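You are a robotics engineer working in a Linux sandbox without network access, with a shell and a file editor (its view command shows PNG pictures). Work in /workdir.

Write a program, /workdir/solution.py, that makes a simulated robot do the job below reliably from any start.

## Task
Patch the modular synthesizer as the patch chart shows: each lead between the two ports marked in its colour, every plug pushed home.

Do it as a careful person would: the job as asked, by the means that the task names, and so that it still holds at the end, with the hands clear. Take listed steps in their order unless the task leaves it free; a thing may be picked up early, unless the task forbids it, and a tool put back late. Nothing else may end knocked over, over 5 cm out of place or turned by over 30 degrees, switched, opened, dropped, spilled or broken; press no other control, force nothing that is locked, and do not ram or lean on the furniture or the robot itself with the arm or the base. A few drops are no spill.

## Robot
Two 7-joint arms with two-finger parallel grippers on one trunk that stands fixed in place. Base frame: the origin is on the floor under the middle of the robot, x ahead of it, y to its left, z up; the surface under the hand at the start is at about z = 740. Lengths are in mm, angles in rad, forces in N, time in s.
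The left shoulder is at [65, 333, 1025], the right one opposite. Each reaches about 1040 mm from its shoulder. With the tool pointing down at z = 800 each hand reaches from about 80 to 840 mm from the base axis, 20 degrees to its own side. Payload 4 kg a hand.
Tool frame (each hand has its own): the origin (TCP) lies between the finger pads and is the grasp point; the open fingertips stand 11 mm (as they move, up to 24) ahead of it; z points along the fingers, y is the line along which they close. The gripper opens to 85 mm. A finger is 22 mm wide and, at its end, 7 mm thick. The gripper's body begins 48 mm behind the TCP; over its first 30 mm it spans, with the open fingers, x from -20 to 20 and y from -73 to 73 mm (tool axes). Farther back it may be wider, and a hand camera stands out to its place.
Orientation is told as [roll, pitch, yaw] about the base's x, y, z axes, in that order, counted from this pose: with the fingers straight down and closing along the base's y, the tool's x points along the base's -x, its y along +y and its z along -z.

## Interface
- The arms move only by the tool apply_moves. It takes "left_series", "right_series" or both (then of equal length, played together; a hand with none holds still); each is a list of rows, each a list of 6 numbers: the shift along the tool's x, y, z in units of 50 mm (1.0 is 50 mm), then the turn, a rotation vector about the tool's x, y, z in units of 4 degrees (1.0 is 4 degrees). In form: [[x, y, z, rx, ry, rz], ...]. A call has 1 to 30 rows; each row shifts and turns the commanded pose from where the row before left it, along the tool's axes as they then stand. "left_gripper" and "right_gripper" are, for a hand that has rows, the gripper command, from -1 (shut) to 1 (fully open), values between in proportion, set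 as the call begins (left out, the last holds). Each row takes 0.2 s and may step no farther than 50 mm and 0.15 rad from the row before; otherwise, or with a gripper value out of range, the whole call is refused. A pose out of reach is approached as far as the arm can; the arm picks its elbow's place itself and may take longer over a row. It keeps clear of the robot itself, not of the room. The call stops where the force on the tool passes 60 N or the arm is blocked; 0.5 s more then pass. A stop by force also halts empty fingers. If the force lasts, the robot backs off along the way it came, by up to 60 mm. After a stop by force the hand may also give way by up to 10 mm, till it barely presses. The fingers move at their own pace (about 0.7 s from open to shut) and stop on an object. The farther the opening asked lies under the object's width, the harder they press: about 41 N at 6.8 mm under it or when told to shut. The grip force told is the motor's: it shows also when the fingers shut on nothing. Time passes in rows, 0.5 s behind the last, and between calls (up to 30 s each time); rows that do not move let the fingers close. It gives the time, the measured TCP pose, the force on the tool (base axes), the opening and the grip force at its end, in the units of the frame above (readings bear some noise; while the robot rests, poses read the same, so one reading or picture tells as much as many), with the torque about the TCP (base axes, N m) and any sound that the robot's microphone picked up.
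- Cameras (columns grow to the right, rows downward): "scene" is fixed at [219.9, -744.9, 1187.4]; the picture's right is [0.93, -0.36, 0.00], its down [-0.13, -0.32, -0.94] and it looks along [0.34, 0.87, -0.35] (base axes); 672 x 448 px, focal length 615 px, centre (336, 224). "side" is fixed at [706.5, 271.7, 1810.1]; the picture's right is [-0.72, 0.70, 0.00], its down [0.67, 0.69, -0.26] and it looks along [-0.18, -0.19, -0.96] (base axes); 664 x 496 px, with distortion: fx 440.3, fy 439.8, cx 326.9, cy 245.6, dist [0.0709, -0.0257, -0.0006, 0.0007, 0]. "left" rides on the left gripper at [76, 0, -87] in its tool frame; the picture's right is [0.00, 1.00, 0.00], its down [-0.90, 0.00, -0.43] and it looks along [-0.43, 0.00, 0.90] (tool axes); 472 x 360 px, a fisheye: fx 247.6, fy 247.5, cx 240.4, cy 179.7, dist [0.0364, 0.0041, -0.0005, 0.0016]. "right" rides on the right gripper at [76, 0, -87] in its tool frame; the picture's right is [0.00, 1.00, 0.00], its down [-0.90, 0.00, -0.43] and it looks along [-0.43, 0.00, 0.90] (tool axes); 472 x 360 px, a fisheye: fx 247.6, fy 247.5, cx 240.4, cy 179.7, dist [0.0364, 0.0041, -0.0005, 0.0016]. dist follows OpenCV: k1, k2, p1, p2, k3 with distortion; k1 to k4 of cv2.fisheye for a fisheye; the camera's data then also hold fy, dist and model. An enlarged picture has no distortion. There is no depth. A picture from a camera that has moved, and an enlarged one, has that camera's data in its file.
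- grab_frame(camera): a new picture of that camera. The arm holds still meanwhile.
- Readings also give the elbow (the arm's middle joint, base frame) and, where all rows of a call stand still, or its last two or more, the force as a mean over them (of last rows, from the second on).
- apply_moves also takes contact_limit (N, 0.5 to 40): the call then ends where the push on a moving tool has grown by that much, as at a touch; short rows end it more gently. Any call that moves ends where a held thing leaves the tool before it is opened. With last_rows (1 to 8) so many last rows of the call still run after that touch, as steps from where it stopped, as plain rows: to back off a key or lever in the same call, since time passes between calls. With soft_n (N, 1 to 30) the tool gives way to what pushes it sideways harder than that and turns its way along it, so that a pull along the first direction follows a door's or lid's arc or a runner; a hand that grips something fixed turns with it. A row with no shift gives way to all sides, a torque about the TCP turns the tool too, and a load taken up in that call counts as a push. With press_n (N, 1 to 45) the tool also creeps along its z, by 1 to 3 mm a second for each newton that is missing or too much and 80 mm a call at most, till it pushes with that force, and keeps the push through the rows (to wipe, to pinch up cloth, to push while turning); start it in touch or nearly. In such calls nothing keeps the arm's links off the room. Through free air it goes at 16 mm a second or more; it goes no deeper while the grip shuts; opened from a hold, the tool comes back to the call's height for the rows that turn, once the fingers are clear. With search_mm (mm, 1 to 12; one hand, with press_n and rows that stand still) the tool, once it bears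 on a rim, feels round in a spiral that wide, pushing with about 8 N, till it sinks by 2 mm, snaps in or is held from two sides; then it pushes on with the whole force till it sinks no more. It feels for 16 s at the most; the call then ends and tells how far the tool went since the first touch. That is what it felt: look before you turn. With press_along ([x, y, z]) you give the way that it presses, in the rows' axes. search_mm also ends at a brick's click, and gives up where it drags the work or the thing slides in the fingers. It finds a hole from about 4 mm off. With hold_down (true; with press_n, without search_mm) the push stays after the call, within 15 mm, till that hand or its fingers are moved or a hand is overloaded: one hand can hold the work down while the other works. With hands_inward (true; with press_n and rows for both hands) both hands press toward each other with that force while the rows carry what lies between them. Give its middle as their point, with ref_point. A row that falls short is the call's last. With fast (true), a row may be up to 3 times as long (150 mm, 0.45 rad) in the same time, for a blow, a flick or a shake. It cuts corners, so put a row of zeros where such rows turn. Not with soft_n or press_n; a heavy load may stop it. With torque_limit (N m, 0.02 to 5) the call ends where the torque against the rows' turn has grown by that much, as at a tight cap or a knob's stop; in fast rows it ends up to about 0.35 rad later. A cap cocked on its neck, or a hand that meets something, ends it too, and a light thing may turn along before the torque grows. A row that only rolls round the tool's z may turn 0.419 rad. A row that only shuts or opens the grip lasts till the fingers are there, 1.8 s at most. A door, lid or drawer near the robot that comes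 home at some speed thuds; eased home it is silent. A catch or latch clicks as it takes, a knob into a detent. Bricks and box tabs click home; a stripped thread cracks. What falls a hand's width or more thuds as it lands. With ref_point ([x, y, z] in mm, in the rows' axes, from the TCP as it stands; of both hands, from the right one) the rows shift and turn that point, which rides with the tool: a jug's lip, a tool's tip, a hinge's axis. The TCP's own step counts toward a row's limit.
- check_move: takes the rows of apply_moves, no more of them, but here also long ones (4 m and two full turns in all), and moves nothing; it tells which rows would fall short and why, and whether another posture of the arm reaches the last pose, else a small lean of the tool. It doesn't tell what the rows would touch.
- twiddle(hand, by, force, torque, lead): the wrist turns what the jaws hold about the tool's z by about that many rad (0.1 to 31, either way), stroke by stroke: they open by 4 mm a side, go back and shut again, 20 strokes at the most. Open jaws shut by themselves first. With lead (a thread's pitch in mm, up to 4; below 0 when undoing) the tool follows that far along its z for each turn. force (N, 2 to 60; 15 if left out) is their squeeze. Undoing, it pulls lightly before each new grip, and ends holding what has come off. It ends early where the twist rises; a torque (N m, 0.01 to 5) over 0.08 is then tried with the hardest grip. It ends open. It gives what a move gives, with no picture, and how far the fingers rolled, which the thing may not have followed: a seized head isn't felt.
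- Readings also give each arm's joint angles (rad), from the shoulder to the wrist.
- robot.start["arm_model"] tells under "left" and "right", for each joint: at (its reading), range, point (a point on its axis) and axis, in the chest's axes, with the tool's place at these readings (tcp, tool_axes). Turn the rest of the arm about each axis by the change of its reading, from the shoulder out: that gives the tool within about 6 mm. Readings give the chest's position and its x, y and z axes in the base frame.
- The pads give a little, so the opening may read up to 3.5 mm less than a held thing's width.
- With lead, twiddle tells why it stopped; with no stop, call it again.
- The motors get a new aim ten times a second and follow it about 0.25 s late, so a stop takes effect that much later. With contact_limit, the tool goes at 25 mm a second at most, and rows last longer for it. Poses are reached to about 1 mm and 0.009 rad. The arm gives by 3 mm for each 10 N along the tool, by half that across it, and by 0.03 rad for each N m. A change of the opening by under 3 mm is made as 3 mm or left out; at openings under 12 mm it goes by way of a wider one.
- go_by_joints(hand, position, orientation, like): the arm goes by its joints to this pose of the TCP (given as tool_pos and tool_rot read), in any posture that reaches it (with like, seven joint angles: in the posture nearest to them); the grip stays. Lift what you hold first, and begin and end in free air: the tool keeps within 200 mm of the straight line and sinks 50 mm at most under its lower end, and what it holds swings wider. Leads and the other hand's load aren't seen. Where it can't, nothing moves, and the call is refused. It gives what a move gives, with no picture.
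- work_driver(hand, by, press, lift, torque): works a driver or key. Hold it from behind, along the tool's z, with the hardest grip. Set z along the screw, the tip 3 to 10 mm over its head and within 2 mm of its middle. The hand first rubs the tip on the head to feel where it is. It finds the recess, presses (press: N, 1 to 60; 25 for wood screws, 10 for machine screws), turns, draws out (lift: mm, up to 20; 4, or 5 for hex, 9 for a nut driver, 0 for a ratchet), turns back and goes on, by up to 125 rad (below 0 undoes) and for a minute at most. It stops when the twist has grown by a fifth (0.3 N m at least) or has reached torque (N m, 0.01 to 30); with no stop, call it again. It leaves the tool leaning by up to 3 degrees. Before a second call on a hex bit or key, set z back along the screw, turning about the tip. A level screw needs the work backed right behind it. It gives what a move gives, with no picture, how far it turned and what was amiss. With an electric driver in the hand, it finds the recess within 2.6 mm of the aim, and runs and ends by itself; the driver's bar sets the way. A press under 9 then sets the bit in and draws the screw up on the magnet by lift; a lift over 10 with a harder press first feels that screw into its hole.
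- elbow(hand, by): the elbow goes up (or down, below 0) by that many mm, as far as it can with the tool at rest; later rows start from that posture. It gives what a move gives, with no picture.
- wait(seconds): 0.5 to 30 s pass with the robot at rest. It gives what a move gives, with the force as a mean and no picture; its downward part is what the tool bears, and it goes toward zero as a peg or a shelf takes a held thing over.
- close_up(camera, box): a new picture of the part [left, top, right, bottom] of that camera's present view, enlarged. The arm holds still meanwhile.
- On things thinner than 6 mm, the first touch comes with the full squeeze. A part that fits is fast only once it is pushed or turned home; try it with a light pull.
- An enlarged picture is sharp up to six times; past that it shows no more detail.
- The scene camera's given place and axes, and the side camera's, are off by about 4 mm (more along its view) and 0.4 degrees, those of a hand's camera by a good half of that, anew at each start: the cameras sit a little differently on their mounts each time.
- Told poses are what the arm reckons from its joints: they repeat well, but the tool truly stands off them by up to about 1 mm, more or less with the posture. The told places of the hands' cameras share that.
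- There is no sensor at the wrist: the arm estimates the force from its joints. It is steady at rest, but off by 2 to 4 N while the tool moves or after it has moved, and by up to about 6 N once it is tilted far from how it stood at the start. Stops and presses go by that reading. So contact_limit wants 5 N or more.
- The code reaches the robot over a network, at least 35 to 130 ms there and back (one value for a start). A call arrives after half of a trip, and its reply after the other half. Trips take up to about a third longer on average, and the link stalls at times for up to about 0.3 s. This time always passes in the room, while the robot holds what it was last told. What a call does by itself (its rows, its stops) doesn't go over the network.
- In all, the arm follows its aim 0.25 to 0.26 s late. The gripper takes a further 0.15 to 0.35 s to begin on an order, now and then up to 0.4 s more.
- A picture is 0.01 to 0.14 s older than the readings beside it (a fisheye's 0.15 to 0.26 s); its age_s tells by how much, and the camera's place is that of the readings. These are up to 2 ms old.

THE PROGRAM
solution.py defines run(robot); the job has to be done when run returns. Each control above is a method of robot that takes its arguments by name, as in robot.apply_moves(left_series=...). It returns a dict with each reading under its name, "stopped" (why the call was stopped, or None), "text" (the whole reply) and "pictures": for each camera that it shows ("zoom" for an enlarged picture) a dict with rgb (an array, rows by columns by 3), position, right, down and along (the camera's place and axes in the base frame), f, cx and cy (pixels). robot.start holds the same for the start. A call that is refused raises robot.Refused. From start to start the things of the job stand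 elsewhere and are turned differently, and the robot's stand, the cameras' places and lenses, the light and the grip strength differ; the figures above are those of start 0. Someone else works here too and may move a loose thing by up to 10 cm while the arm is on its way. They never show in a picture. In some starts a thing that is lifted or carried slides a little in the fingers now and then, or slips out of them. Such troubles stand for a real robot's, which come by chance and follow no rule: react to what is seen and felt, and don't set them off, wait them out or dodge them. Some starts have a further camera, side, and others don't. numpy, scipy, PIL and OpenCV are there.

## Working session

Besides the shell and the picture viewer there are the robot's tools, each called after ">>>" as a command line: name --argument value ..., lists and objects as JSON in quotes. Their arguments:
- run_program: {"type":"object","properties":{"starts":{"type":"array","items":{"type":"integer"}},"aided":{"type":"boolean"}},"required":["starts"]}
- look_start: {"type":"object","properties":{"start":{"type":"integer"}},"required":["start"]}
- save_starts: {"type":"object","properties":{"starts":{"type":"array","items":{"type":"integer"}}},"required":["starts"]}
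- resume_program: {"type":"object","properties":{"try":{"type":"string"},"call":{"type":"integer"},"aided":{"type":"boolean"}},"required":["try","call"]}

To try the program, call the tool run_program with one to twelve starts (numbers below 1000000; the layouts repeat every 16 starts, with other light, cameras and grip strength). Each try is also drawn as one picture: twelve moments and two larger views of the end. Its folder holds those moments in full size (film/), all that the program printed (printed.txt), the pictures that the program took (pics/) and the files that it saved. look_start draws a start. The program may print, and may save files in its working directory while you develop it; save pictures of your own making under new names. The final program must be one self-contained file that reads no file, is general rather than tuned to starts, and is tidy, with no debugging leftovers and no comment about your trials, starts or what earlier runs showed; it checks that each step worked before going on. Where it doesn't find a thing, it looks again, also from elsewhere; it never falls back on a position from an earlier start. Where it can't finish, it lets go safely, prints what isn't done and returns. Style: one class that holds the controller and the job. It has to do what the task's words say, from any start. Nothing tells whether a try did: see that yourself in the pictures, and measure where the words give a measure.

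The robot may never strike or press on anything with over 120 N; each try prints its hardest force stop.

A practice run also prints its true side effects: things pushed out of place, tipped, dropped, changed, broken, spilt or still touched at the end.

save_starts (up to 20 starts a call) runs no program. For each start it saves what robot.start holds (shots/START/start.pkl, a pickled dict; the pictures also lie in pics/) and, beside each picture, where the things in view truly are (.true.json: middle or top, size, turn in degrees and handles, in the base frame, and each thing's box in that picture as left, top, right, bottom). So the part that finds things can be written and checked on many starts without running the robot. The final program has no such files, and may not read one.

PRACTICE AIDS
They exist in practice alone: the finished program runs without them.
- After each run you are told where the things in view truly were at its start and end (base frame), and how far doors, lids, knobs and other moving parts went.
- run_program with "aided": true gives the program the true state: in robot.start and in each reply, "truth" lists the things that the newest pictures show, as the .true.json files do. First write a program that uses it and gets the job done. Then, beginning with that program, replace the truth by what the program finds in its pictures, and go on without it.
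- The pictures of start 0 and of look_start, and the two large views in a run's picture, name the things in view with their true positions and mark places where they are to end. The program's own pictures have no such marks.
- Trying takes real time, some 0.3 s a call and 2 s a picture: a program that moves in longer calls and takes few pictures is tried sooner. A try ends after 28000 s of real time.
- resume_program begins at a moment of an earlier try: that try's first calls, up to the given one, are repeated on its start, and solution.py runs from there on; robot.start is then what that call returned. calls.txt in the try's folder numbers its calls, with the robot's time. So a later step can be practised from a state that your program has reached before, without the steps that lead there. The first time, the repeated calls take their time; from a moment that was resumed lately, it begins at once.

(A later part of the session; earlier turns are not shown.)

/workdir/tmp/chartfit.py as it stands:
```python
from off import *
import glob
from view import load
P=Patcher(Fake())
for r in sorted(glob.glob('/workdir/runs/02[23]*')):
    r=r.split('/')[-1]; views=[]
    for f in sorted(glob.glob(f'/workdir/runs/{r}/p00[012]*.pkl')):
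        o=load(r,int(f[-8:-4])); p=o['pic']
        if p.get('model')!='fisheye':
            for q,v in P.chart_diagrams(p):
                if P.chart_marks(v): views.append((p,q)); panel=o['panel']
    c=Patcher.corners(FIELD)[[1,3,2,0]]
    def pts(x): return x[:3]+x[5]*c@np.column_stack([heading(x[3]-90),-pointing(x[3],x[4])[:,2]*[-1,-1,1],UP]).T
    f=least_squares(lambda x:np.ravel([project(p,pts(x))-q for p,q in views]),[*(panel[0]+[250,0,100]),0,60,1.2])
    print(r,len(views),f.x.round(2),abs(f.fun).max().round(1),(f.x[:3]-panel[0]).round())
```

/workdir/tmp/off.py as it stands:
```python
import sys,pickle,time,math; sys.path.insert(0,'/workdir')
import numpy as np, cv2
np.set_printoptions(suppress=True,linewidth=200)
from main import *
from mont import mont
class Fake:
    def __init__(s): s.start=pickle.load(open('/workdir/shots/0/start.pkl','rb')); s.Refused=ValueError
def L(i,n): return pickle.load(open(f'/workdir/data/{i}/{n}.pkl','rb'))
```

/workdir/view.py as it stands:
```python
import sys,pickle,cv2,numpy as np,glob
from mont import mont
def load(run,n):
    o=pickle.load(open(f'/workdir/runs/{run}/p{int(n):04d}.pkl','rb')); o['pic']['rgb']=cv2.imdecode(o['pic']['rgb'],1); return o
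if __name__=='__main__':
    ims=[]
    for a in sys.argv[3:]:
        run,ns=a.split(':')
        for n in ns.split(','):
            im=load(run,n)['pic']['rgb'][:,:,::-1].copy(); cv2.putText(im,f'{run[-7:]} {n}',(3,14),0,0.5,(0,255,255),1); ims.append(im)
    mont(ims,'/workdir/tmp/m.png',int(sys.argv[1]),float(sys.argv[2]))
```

```bash
cd /workdir && python3 - <<'E'
import pickle,numpy as np
np.set_printoptions(suppress=True,precision=0,linewidth=200)
lay=pickle.load(open('tmp/lay.pkl','rb'))
for i in range(16):
    (o,a),pl=lay[i][0],lay[i][1]
    print('L',i,o,round(np.degrees(np.arctan2(a[1,1],a[0,1]))))
    for c,ps in pl.items():
        print('   ',c,*[f"uv{((p[1]-o)@a)[:2]} xy{p[1][:2]} h{np.degrees(np.arctan2(p[2][1],p[2][0])):.0f} |" for p in ps])
E
```

```text
L 0 [575.  97. 789.] -8
    red uv[-239.  -95.] xy[516. 348.] h-62 | uv[-215. -127.] xy[481. 329.] h-61 |
    orange uv[-220.   36.] xy[643. 310.] h-90 | uv[-226.   75.] xy[682. 310.] h-90 |
    blue uv[-229.    1.] xy[609. 323.] h-88 | uv[-222.  -38.] xy[570. 322.] h-89 |
    black uv[-277.  113.] xy[727. 355.] h-79 | uv[-290.  151.] xy[766. 362.] h-80 |
    yellow uv[230. -61.] xy[ 480. -121.] h124 | uv[257. -91.] xy[ 447. -143.] h125 |
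    green uv[216.  61.] xy[ 604. -126.] h90 | uv[211. 101.] xy[ 644. -126.] h90 |
    purple uv[248. 165.] xy[ 702. -172.] h109 | uv[230. 201.] xy[ 740. -159.] h108 |
L 1 [652.  98. 789.] -8
    red uv[-221. -169.] xy[515. 340.] h-62 | uv[-197. -201.] xy[480. 321.] h-61 |
    orange uv[-235.  -44.] xy[640. 337.] h-86 | uv[-243.   -5.] xy[680. 340.] h-86 |
    blue uv[ -97. -157.] xy[509. 216.] h-93 | uv[-100. -117.] xy[549. 214.] h-93 |
    black uv[-254.   25.] xy[711. 347.] h-85 | uv[-264.   64.] xy[751. 351.] h-84 |
    yellow uv[ 156. -147.] xy[484. -36.] h57 | uv[ 138. -183.] xy[451. -13.] h57 |
    green uv[272. -26.] xy[ 588. -167.] h93 | uv[279. -65.] xy[ 549. -169.] h93 |
    purple uv[259.  88.] xy[ 703. -170.] h113 | uv[239. 123.] xy[ 740. -155.] h113 |
L 2 [650.  90. 789.] 9
    red uv[-241. -187.] xy[429. 300.] h-124 | uv[-213. -159.] xy[461. 277.] h-124 |
    orange uv[-258.   42.] xy[653. 351.] h-88 | uv[-253.   82.] xy[693. 352.] h-88 |
    blue uv[-246.    4.] xy[617. 333.] h-93 | uv[-254.  -35.] xy[577. 335.] h-94 |
    black uv[-223.  152.] xy[767. 333.] h-96 | uv[-233.  114.] xy[727. 337.] h-95 |
    yellow uv[ 185. -207.] xy[ 473. -124.] h77 | uv[ 170. -243.] xy[ 435. -114.] h77 |
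    green uv[238. -82.] xy[ 605. -158.] h95 | uv[241. -42.] xy[ 644. -155.] h95 |
    purple uv[260.  23.] xy[ 711. -164.] h83 | uv[270.  61.] xy[ 751. -168.] h83 |
L 3 [608.  93. 789.] 10
    red uv[-228. -100.] xy[472. 301.] h-96 | uv[-238. -138.] xy[432. 304.] h-96 |
    orange uv[-229.   69.] xy[638. 331.] h-97 | uv[-219.  107.] xy[678. 327.] h-97 |
    blue uv[-221.   -4.] xy[568. 311.] h-90 | uv[-214.   36.] xy[608. 310.] h-90 |
    black uv[-212.  166.] xy[736. 330.] h-97 | uv[-201.  203.] xy[775. 326.] h-96 |
    yellow uv[ 235. -127.] xy[ 523. -160.] h111 | uv[215. -88.] xy[ 558. -134.] h111 |
    green uv[250.  -6.] xy[ 645. -155.] h79 | uv[229. -40.] xy[ 608. -139.] h76 |
    purple uv[260.  28.] xy[ 680. -159.] h96 | uv[264.  68.] xy[ 720. -155.] h95 |
L 4 [651.  90. 789.] -1
    red uv[-156. -188.] xy[466. 249.] h-62 | uv[-138. -223.] xy[430. 231.] h-63 |
    orange uv[-262.  -17.] xy[639. 352.] h-95 | uv[-260.   24.] xy[679. 348.] h-95 |
    blue uv[-261.  -95.] xy[560. 351.] h-90 | uv[-262.  -55.] xy[601. 352.] h-90 |
    black uv[-208.   99.] xy[754. 296.] h-88 | uv[-211.  140.] xy[795. 297.] h-88 |
    yellow uv[ 175. -171.] xy[478. -82.] h129 | uv[ 200. -201.] xy[ 447. -107.] h129 |
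    green uv[ 106. -150.] xy[499. -14.] h125 | uv[  83. -118.] xy[532.   8.] h125 |
    purple uv[216. -21.] xy[ 627. -126.] h80 | uv[210. -60.] xy[ 588. -119.] h80 |
L 5 [615.  96. 789.] 4
    red uv[-233.  -74.] xy[525. 323.] h-88 | uv[-234. -113.] xy[485. 321.] h-87 |
    orange uv[-218.   36.] xy[635. 316.] h-90 | uv[-215.   75.] xy[675. 315.] h-90 |
    blue uv[-120. -152.] xy[454. 205.] h-68 | uv[-131. -115.] xy[491. 219.] h-71 |
    black uv[-220.  102.] xy[701. 323.] h-88 | uv[-219.  141.] xy[740. 324.] h-88 |
    yellow uv[ 100. -158.] xy[464. -15.] h75 | uv[  92. -197.] xy[424. -10.] h75 |
    green uv[242.  11.] xy[ 643. -145.] h74 | uv[229. -26.] xy[ 605. -134.] h74 |
    purple uv[277.  86.] xy[ 719. -174.] h81 | uv[269.  47.] xy[ 681. -169.] h82 |
L 6 [651. 103. 789.] 1
    red uv[-110. -107.] xy[542. 211.] h-88 | uv[-109. -147.] xy[502. 209.] h-88 |
    orange uv[-125.  127.] xy[776. 230.] h-86 | uv[-127.  167.] xy[816. 233.] h-87 |
    blue uv[-230.    8.] xy[655. 333.] h-97 | uv[-236.  -31.] xy[615. 338.] h-97 |
    black uv[-219.  117.] xy[764. 325.] h-90 | uv[-218.  157.] xy[804. 324.] h-91 |
    yellow uv[218. -57.] xy[ 599. -116.] h74 | uv[207. -95.] xy[ 561. -105.] h75 |
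    green uv[122. -95.] xy[559. -21.] h82 | uv[ 117. -135.] xy[519. -16.] h83 |
    purple uv[253. 101.] xy[ 758. -148.] h115 | uv[238. 138.] xy[ 794. -132.] h114 |
L 7 [576. 102. 789.] -7
    red uv[-138. -156.] xy[437. 257.] h-75 | uv[-123. -193.] xy[398. 247.] h-76 |
    orange uv[-233.   86.] xy[689. 324.] h-83 | uv[-224.   47.] xy[649. 319.] h-84 |
    blue uv[-232.  -16.] xy[587. 334.] h-73 | uv[-215.  -52.] xy[549. 322.] h-72 |
    black uv[-264.  111.] xy[717. 351.] h-92 | uv[-268.  151.] xy[758. 350.] h-91 |
    yellow uv[272. -26.] xy[ 518. -165.] h99 | uv[260.  13.] xy[ 558. -158.] h99 |
    green uv[221.  56.] xy[ 605. -124.] h83 | uv[220.  96.] xy[ 645. -128.] h83 |
    purple uv[216. 172.] xy[ 721. -133.] h86 | uv[219. 132.] xy[ 681. -131.] h86 |
L 8 [578.  83. 789.] 2
    red uv[-137. -118.] xy[455. 215.] h-114 | uv[-155. -153.] xy[419. 231.] h-115 |
    orange uv[-215.   73.] xy[642. 300.] h-104 | uv[-203.  110.] xy[680. 291.] h-103 |
    blue uv[-224.   -3.] xy[566. 306.] h-100 | uv[-216.   36.] xy[605. 300.] h-99 |
    black uv[-195.  168.] xy[738. 285.] h-94 | uv[-190.  207.] xy[777. 281.] h-95 |
    yellow uv[ 112. -136.] xy[447. -35.] h63 | uv[  93. -171.] xy[412. -17.] h62 |
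    green uv[233.  26.] xy[ 614. -149.] h89 | uv[236.  66.] xy[ 654. -150.] h88 |
    purple uv[212.  94.] xy[ 681. -125.] h90 | uv[213. 134.] xy[ 721. -125.] h90 |
L 9 [686. 186. 789.] 2
    red uv[-257. -101.] xy[577. 440.] h-80 | uv[-251. -140.] xy[538. 433.] h-81 |
    orange uv[-223.    8.] xy[687. 409.] h-85 | uv[-226.   47.] xy[727. 413.] h-83 |
    blue uv[-105. -170.] xy[513. 287.] h-65 | uv[-122. -134.] xy[549. 304.] h-64 |
    black uv[-217.  100.] xy[780. 406.] h-65 | uv[-234.  136.] xy[815. 424.] h-64 |
    yellow uv[ 172. -141.] xy[549.  11.] h118 | uv[ 152. -106.] xy[584.  31.] h118 |
    green uv[274.   1.] xy[695. -87.] h66 |
    purple uv[240.  50.] xy[742. -52.] h116 | uv[222.  86.] xy[778. -33.] h116 |
L 10 [696.  89. 789.] 10
    red uv[-228. -121.] xy[538. 293.] h-127 | uv[-257. -148.] xy[506. 317.] h-126 |
    orange uv[-223.   42.] xy[700. 316.] h-102 | uv[-208.   79.] xy[739. 308.] h-103 |
    blue uv[-228.  -13.] xy[644. 311.] h-88 | uv[-234.  -52.] xy[605. 311.] h-92 |
    black uv[-236.  120.] xy[774. 342.] h-93 | uv[-227.  159.] xy[813. 339.] h-94 |
    yellow uv[ 117. -191.] xy[527. -59.] h93 | uv[ 123. -151.] xy[568. -58.] h93 |
    green uv[222. -81.] xy[ 654. -144.] h95 | uv[226. -41.] xy[ 694. -141.] h93 |
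    purple uv[283.  30.] xy[ 773. -185.] h64 | uv[259.  -2.] xy[ 738. -167.] h66 |
L 11 [578.  99. 789.] 6
    red uv[-202. -120.] xy[438. 288.] h-88 | uv[-204. -160.] xy[398. 286.] h-88 |
    orange uv[-246.   79.] xy[631. 351.] h-93 | uv[-240.  118.] xy[671. 350.] h-93 |
    blue uv[-240.   -1.] xy[553. 338.] h-93 | uv[-234.   39.] xy[593. 336.] h-92 |
    black uv[-161.  264.] xy[824. 287.] h-105 | uv[-148.  301.] xy[863. 278.] h-104 |
    yellow uv[218. -84.] xy[ 518. -126.] h100 | uv[215. -45.] xy[ 556. -119.] h101 |
    green uv[224.  44.] xy[ 645. -119.] h96 | uv[225.   4.] xy[ 606. -124.] h95 |
    purple uv[222. 103.] xy[ 704. -111.] h106 | uv[214. 142.] xy[742. -99.] h106 |
L 12 [623. 133. 789.] -1
    red uv[-187. -177.] xy[449. 324.] h-88 | uv[-189. -137.] xy[489. 325.] h-87 |
    orange uv[-244.   52.] xy[679. 376.] h-95 | uv[-243.   91.] xy[719. 374.] h-96 |
    blue uv[-215.  -57.] xy[570. 349.] h-104 | uv[-207.  -18.] xy[609. 340.] h-101 |
    black uv[-251.  173.] xy[801. 381.] h-44 | uv[-241.  154.] xy[781. 371.] h-73 |
    yellow uv[224. -39.] xy[579. -90.] h69 | uv[211. -77.] xy[542. -76.] h69 |
    green uv[234.  37.] xy[ 656. -101.] h105 | uv[222.  75.] xy[694. -90.] h105 |
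    purple uv[218. 116.] xy[735. -87.] h105 | uv[208. 155.] xy[774. -78.] h106 |
L 13 [689. 139. 789.] 7
    red uv[-152. -156.] xy[515. 270.] h-80 | uv[-150. -197.] xy[475. 263.] h-80 |
    orange uv[-270.   37.] xy[692. 412.] h-96 | uv[-261.   77.] xy[732. 407.] h-95 |
    blue uv[-252.  -39.] xy[619. 384.] h-100 | uv[-240.   -0.] xy[659. 377.] h-101 |
    black uv[-231.  172.] xy[830. 389.] h-84 | uv[-232.  131.] xy[790. 386.] h-85 |
    yellow uv[ 203. -101.] xy[614. -75.] h62 | uv[ 181. -134.] xy[579. -57.] h62 |
    green uv[245. -16.] xy[ 704. -106.] h89 | uv[239. -56.] xy[ 664. -105.] h90 |
    purple uv[229.  31.] xy[749. -84.] h74 | uv[245.  67.] xy[787. -95.] h74 |
L 14 [628.  88. 789.] 4
    red uv[-228.  -83.] xy[531. 310.] h-81 | uv[-224. -123.] xy[492. 304.] h-81 |
    orange uv[-232.    9.] xy[623. 320.] h-102 | uv[-225.   48.] xy[662. 316.] h-100 |
    blue uv[-159. -185.] xy[434. 235.] h-89 | uv[-157. -145.] xy[474. 236.] h-89 |
    black uv[-215.   82.] xy[697. 308.] h-85 | uv[-214.  121.] xy[736. 310.] h-86 |
    yellow uv[ 158. -155.] xy[484. -79.] h86 | uv[ 152. -194.] xy[444. -76.] h85 |
    green uv[211. -47.] xy[ 595. -126.] h95 | uv[210.  -7.] xy[ 635. -122.] h94 |
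    purple uv[229.  31.] xy[ 674. -138.] h78 | uv[238.  67.] xy[ 711. -145.] h78 |
L 15 [587.  90. 789.] 9
    red uv[-243.  -27.] xy[521. 324.] h-98 | uv[-255.  -65.] xy[481. 330.] h-99 |
    orange uv[-251.  110.] xy[655. 355.] h-91 | uv[-243.  149.] xy[695. 354.] h-91 |
    blue uv[-247.   69.] xy[616. 344.] h-87 | uv[-252.   30.] xy[576. 343.] h-88 |
    black uv[-192.  193.] xy[747. 310.] h-71 | uv[-198.  232.] xy[784. 322.] h-72 |
    yellow uv[232. -83.] xy[ 544. -153.] h93 | uv[ 227. -123.] xy[ 504. -155.] h93 |
    green uv[241. -33.] xy[ 595. -154.] h102 | uv[239.   7.] xy[ 634. -145.] h102 |
    purple uv[264.  54.] xy[ 684. -162.] h83 | uv[274.  93.] xy[ 724. -166.] h83 |
```

```bash
cd /workdir && grep -h "^## press" runs/02[23]*/log.txt | awk '{print $3,$4}' | sort | uniq -c | sort -k1nr | head -30; grep -h -B1 "^## press" runs/023_start59/log.txt | cut -c1-420 | head -12; cd tmp && python3 chartfit.py
```

```text
     96 30 0.0
106 t218 wait 
## press 30 0.0 off [ 0.4 -0.9 -1.8] rot [-0.6 -1.4  0.1]
--
122 t248 wait 
## press 30 0.0 off [ 0.   0.  -0.8] rot [-0.1 -0.9 -0.5]
--
179 t364 wait 
## press 30 0.0 off [ 0.1 -0.7 -2.7] rot [-0.4 -2.   0.1]
--
197 t414 wait 
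## press 30 0.0 off [-0.8 -0.4 -1.2] rot [ 0.2 -1.1 -0.6]
--
022_start0 2 [851.39  91.25 890.32   0.81  60.16   1.2 ] 2.5 [281.  -2. 102.]
022_start11 2 [848.91 -31.44 879.86   0.6   59.34   1.23] 2.4 [ 272. -129.   90.]
022_start6 2 [918.11  79.32 883.46  -2.4   60.41   1.21] 1.2 [266. -26.  93.]
022_start9 2 [921.37 138.41 880.24   0.09  59.97   1.23] 1.6 [235. -45.  90.]
023_start52 2 [878.68  33.92 878.01   0.71  59.97   1.24] 2.0 [226. -58.  88.]
023_start54 2 [919.55  77.1  880.19  -2.52  60.19   1.21] 1.2 [270. -28.  91.]
023_start59 2 [853.85 -33.64 876.62  -0.16  60.     1.24] 1.1 [ 276. -133.   87.]
023_start60 2 [886.86  81.14 882.04   1.49  60.17   1.21] 1.5 [264. -50.  93.]
```

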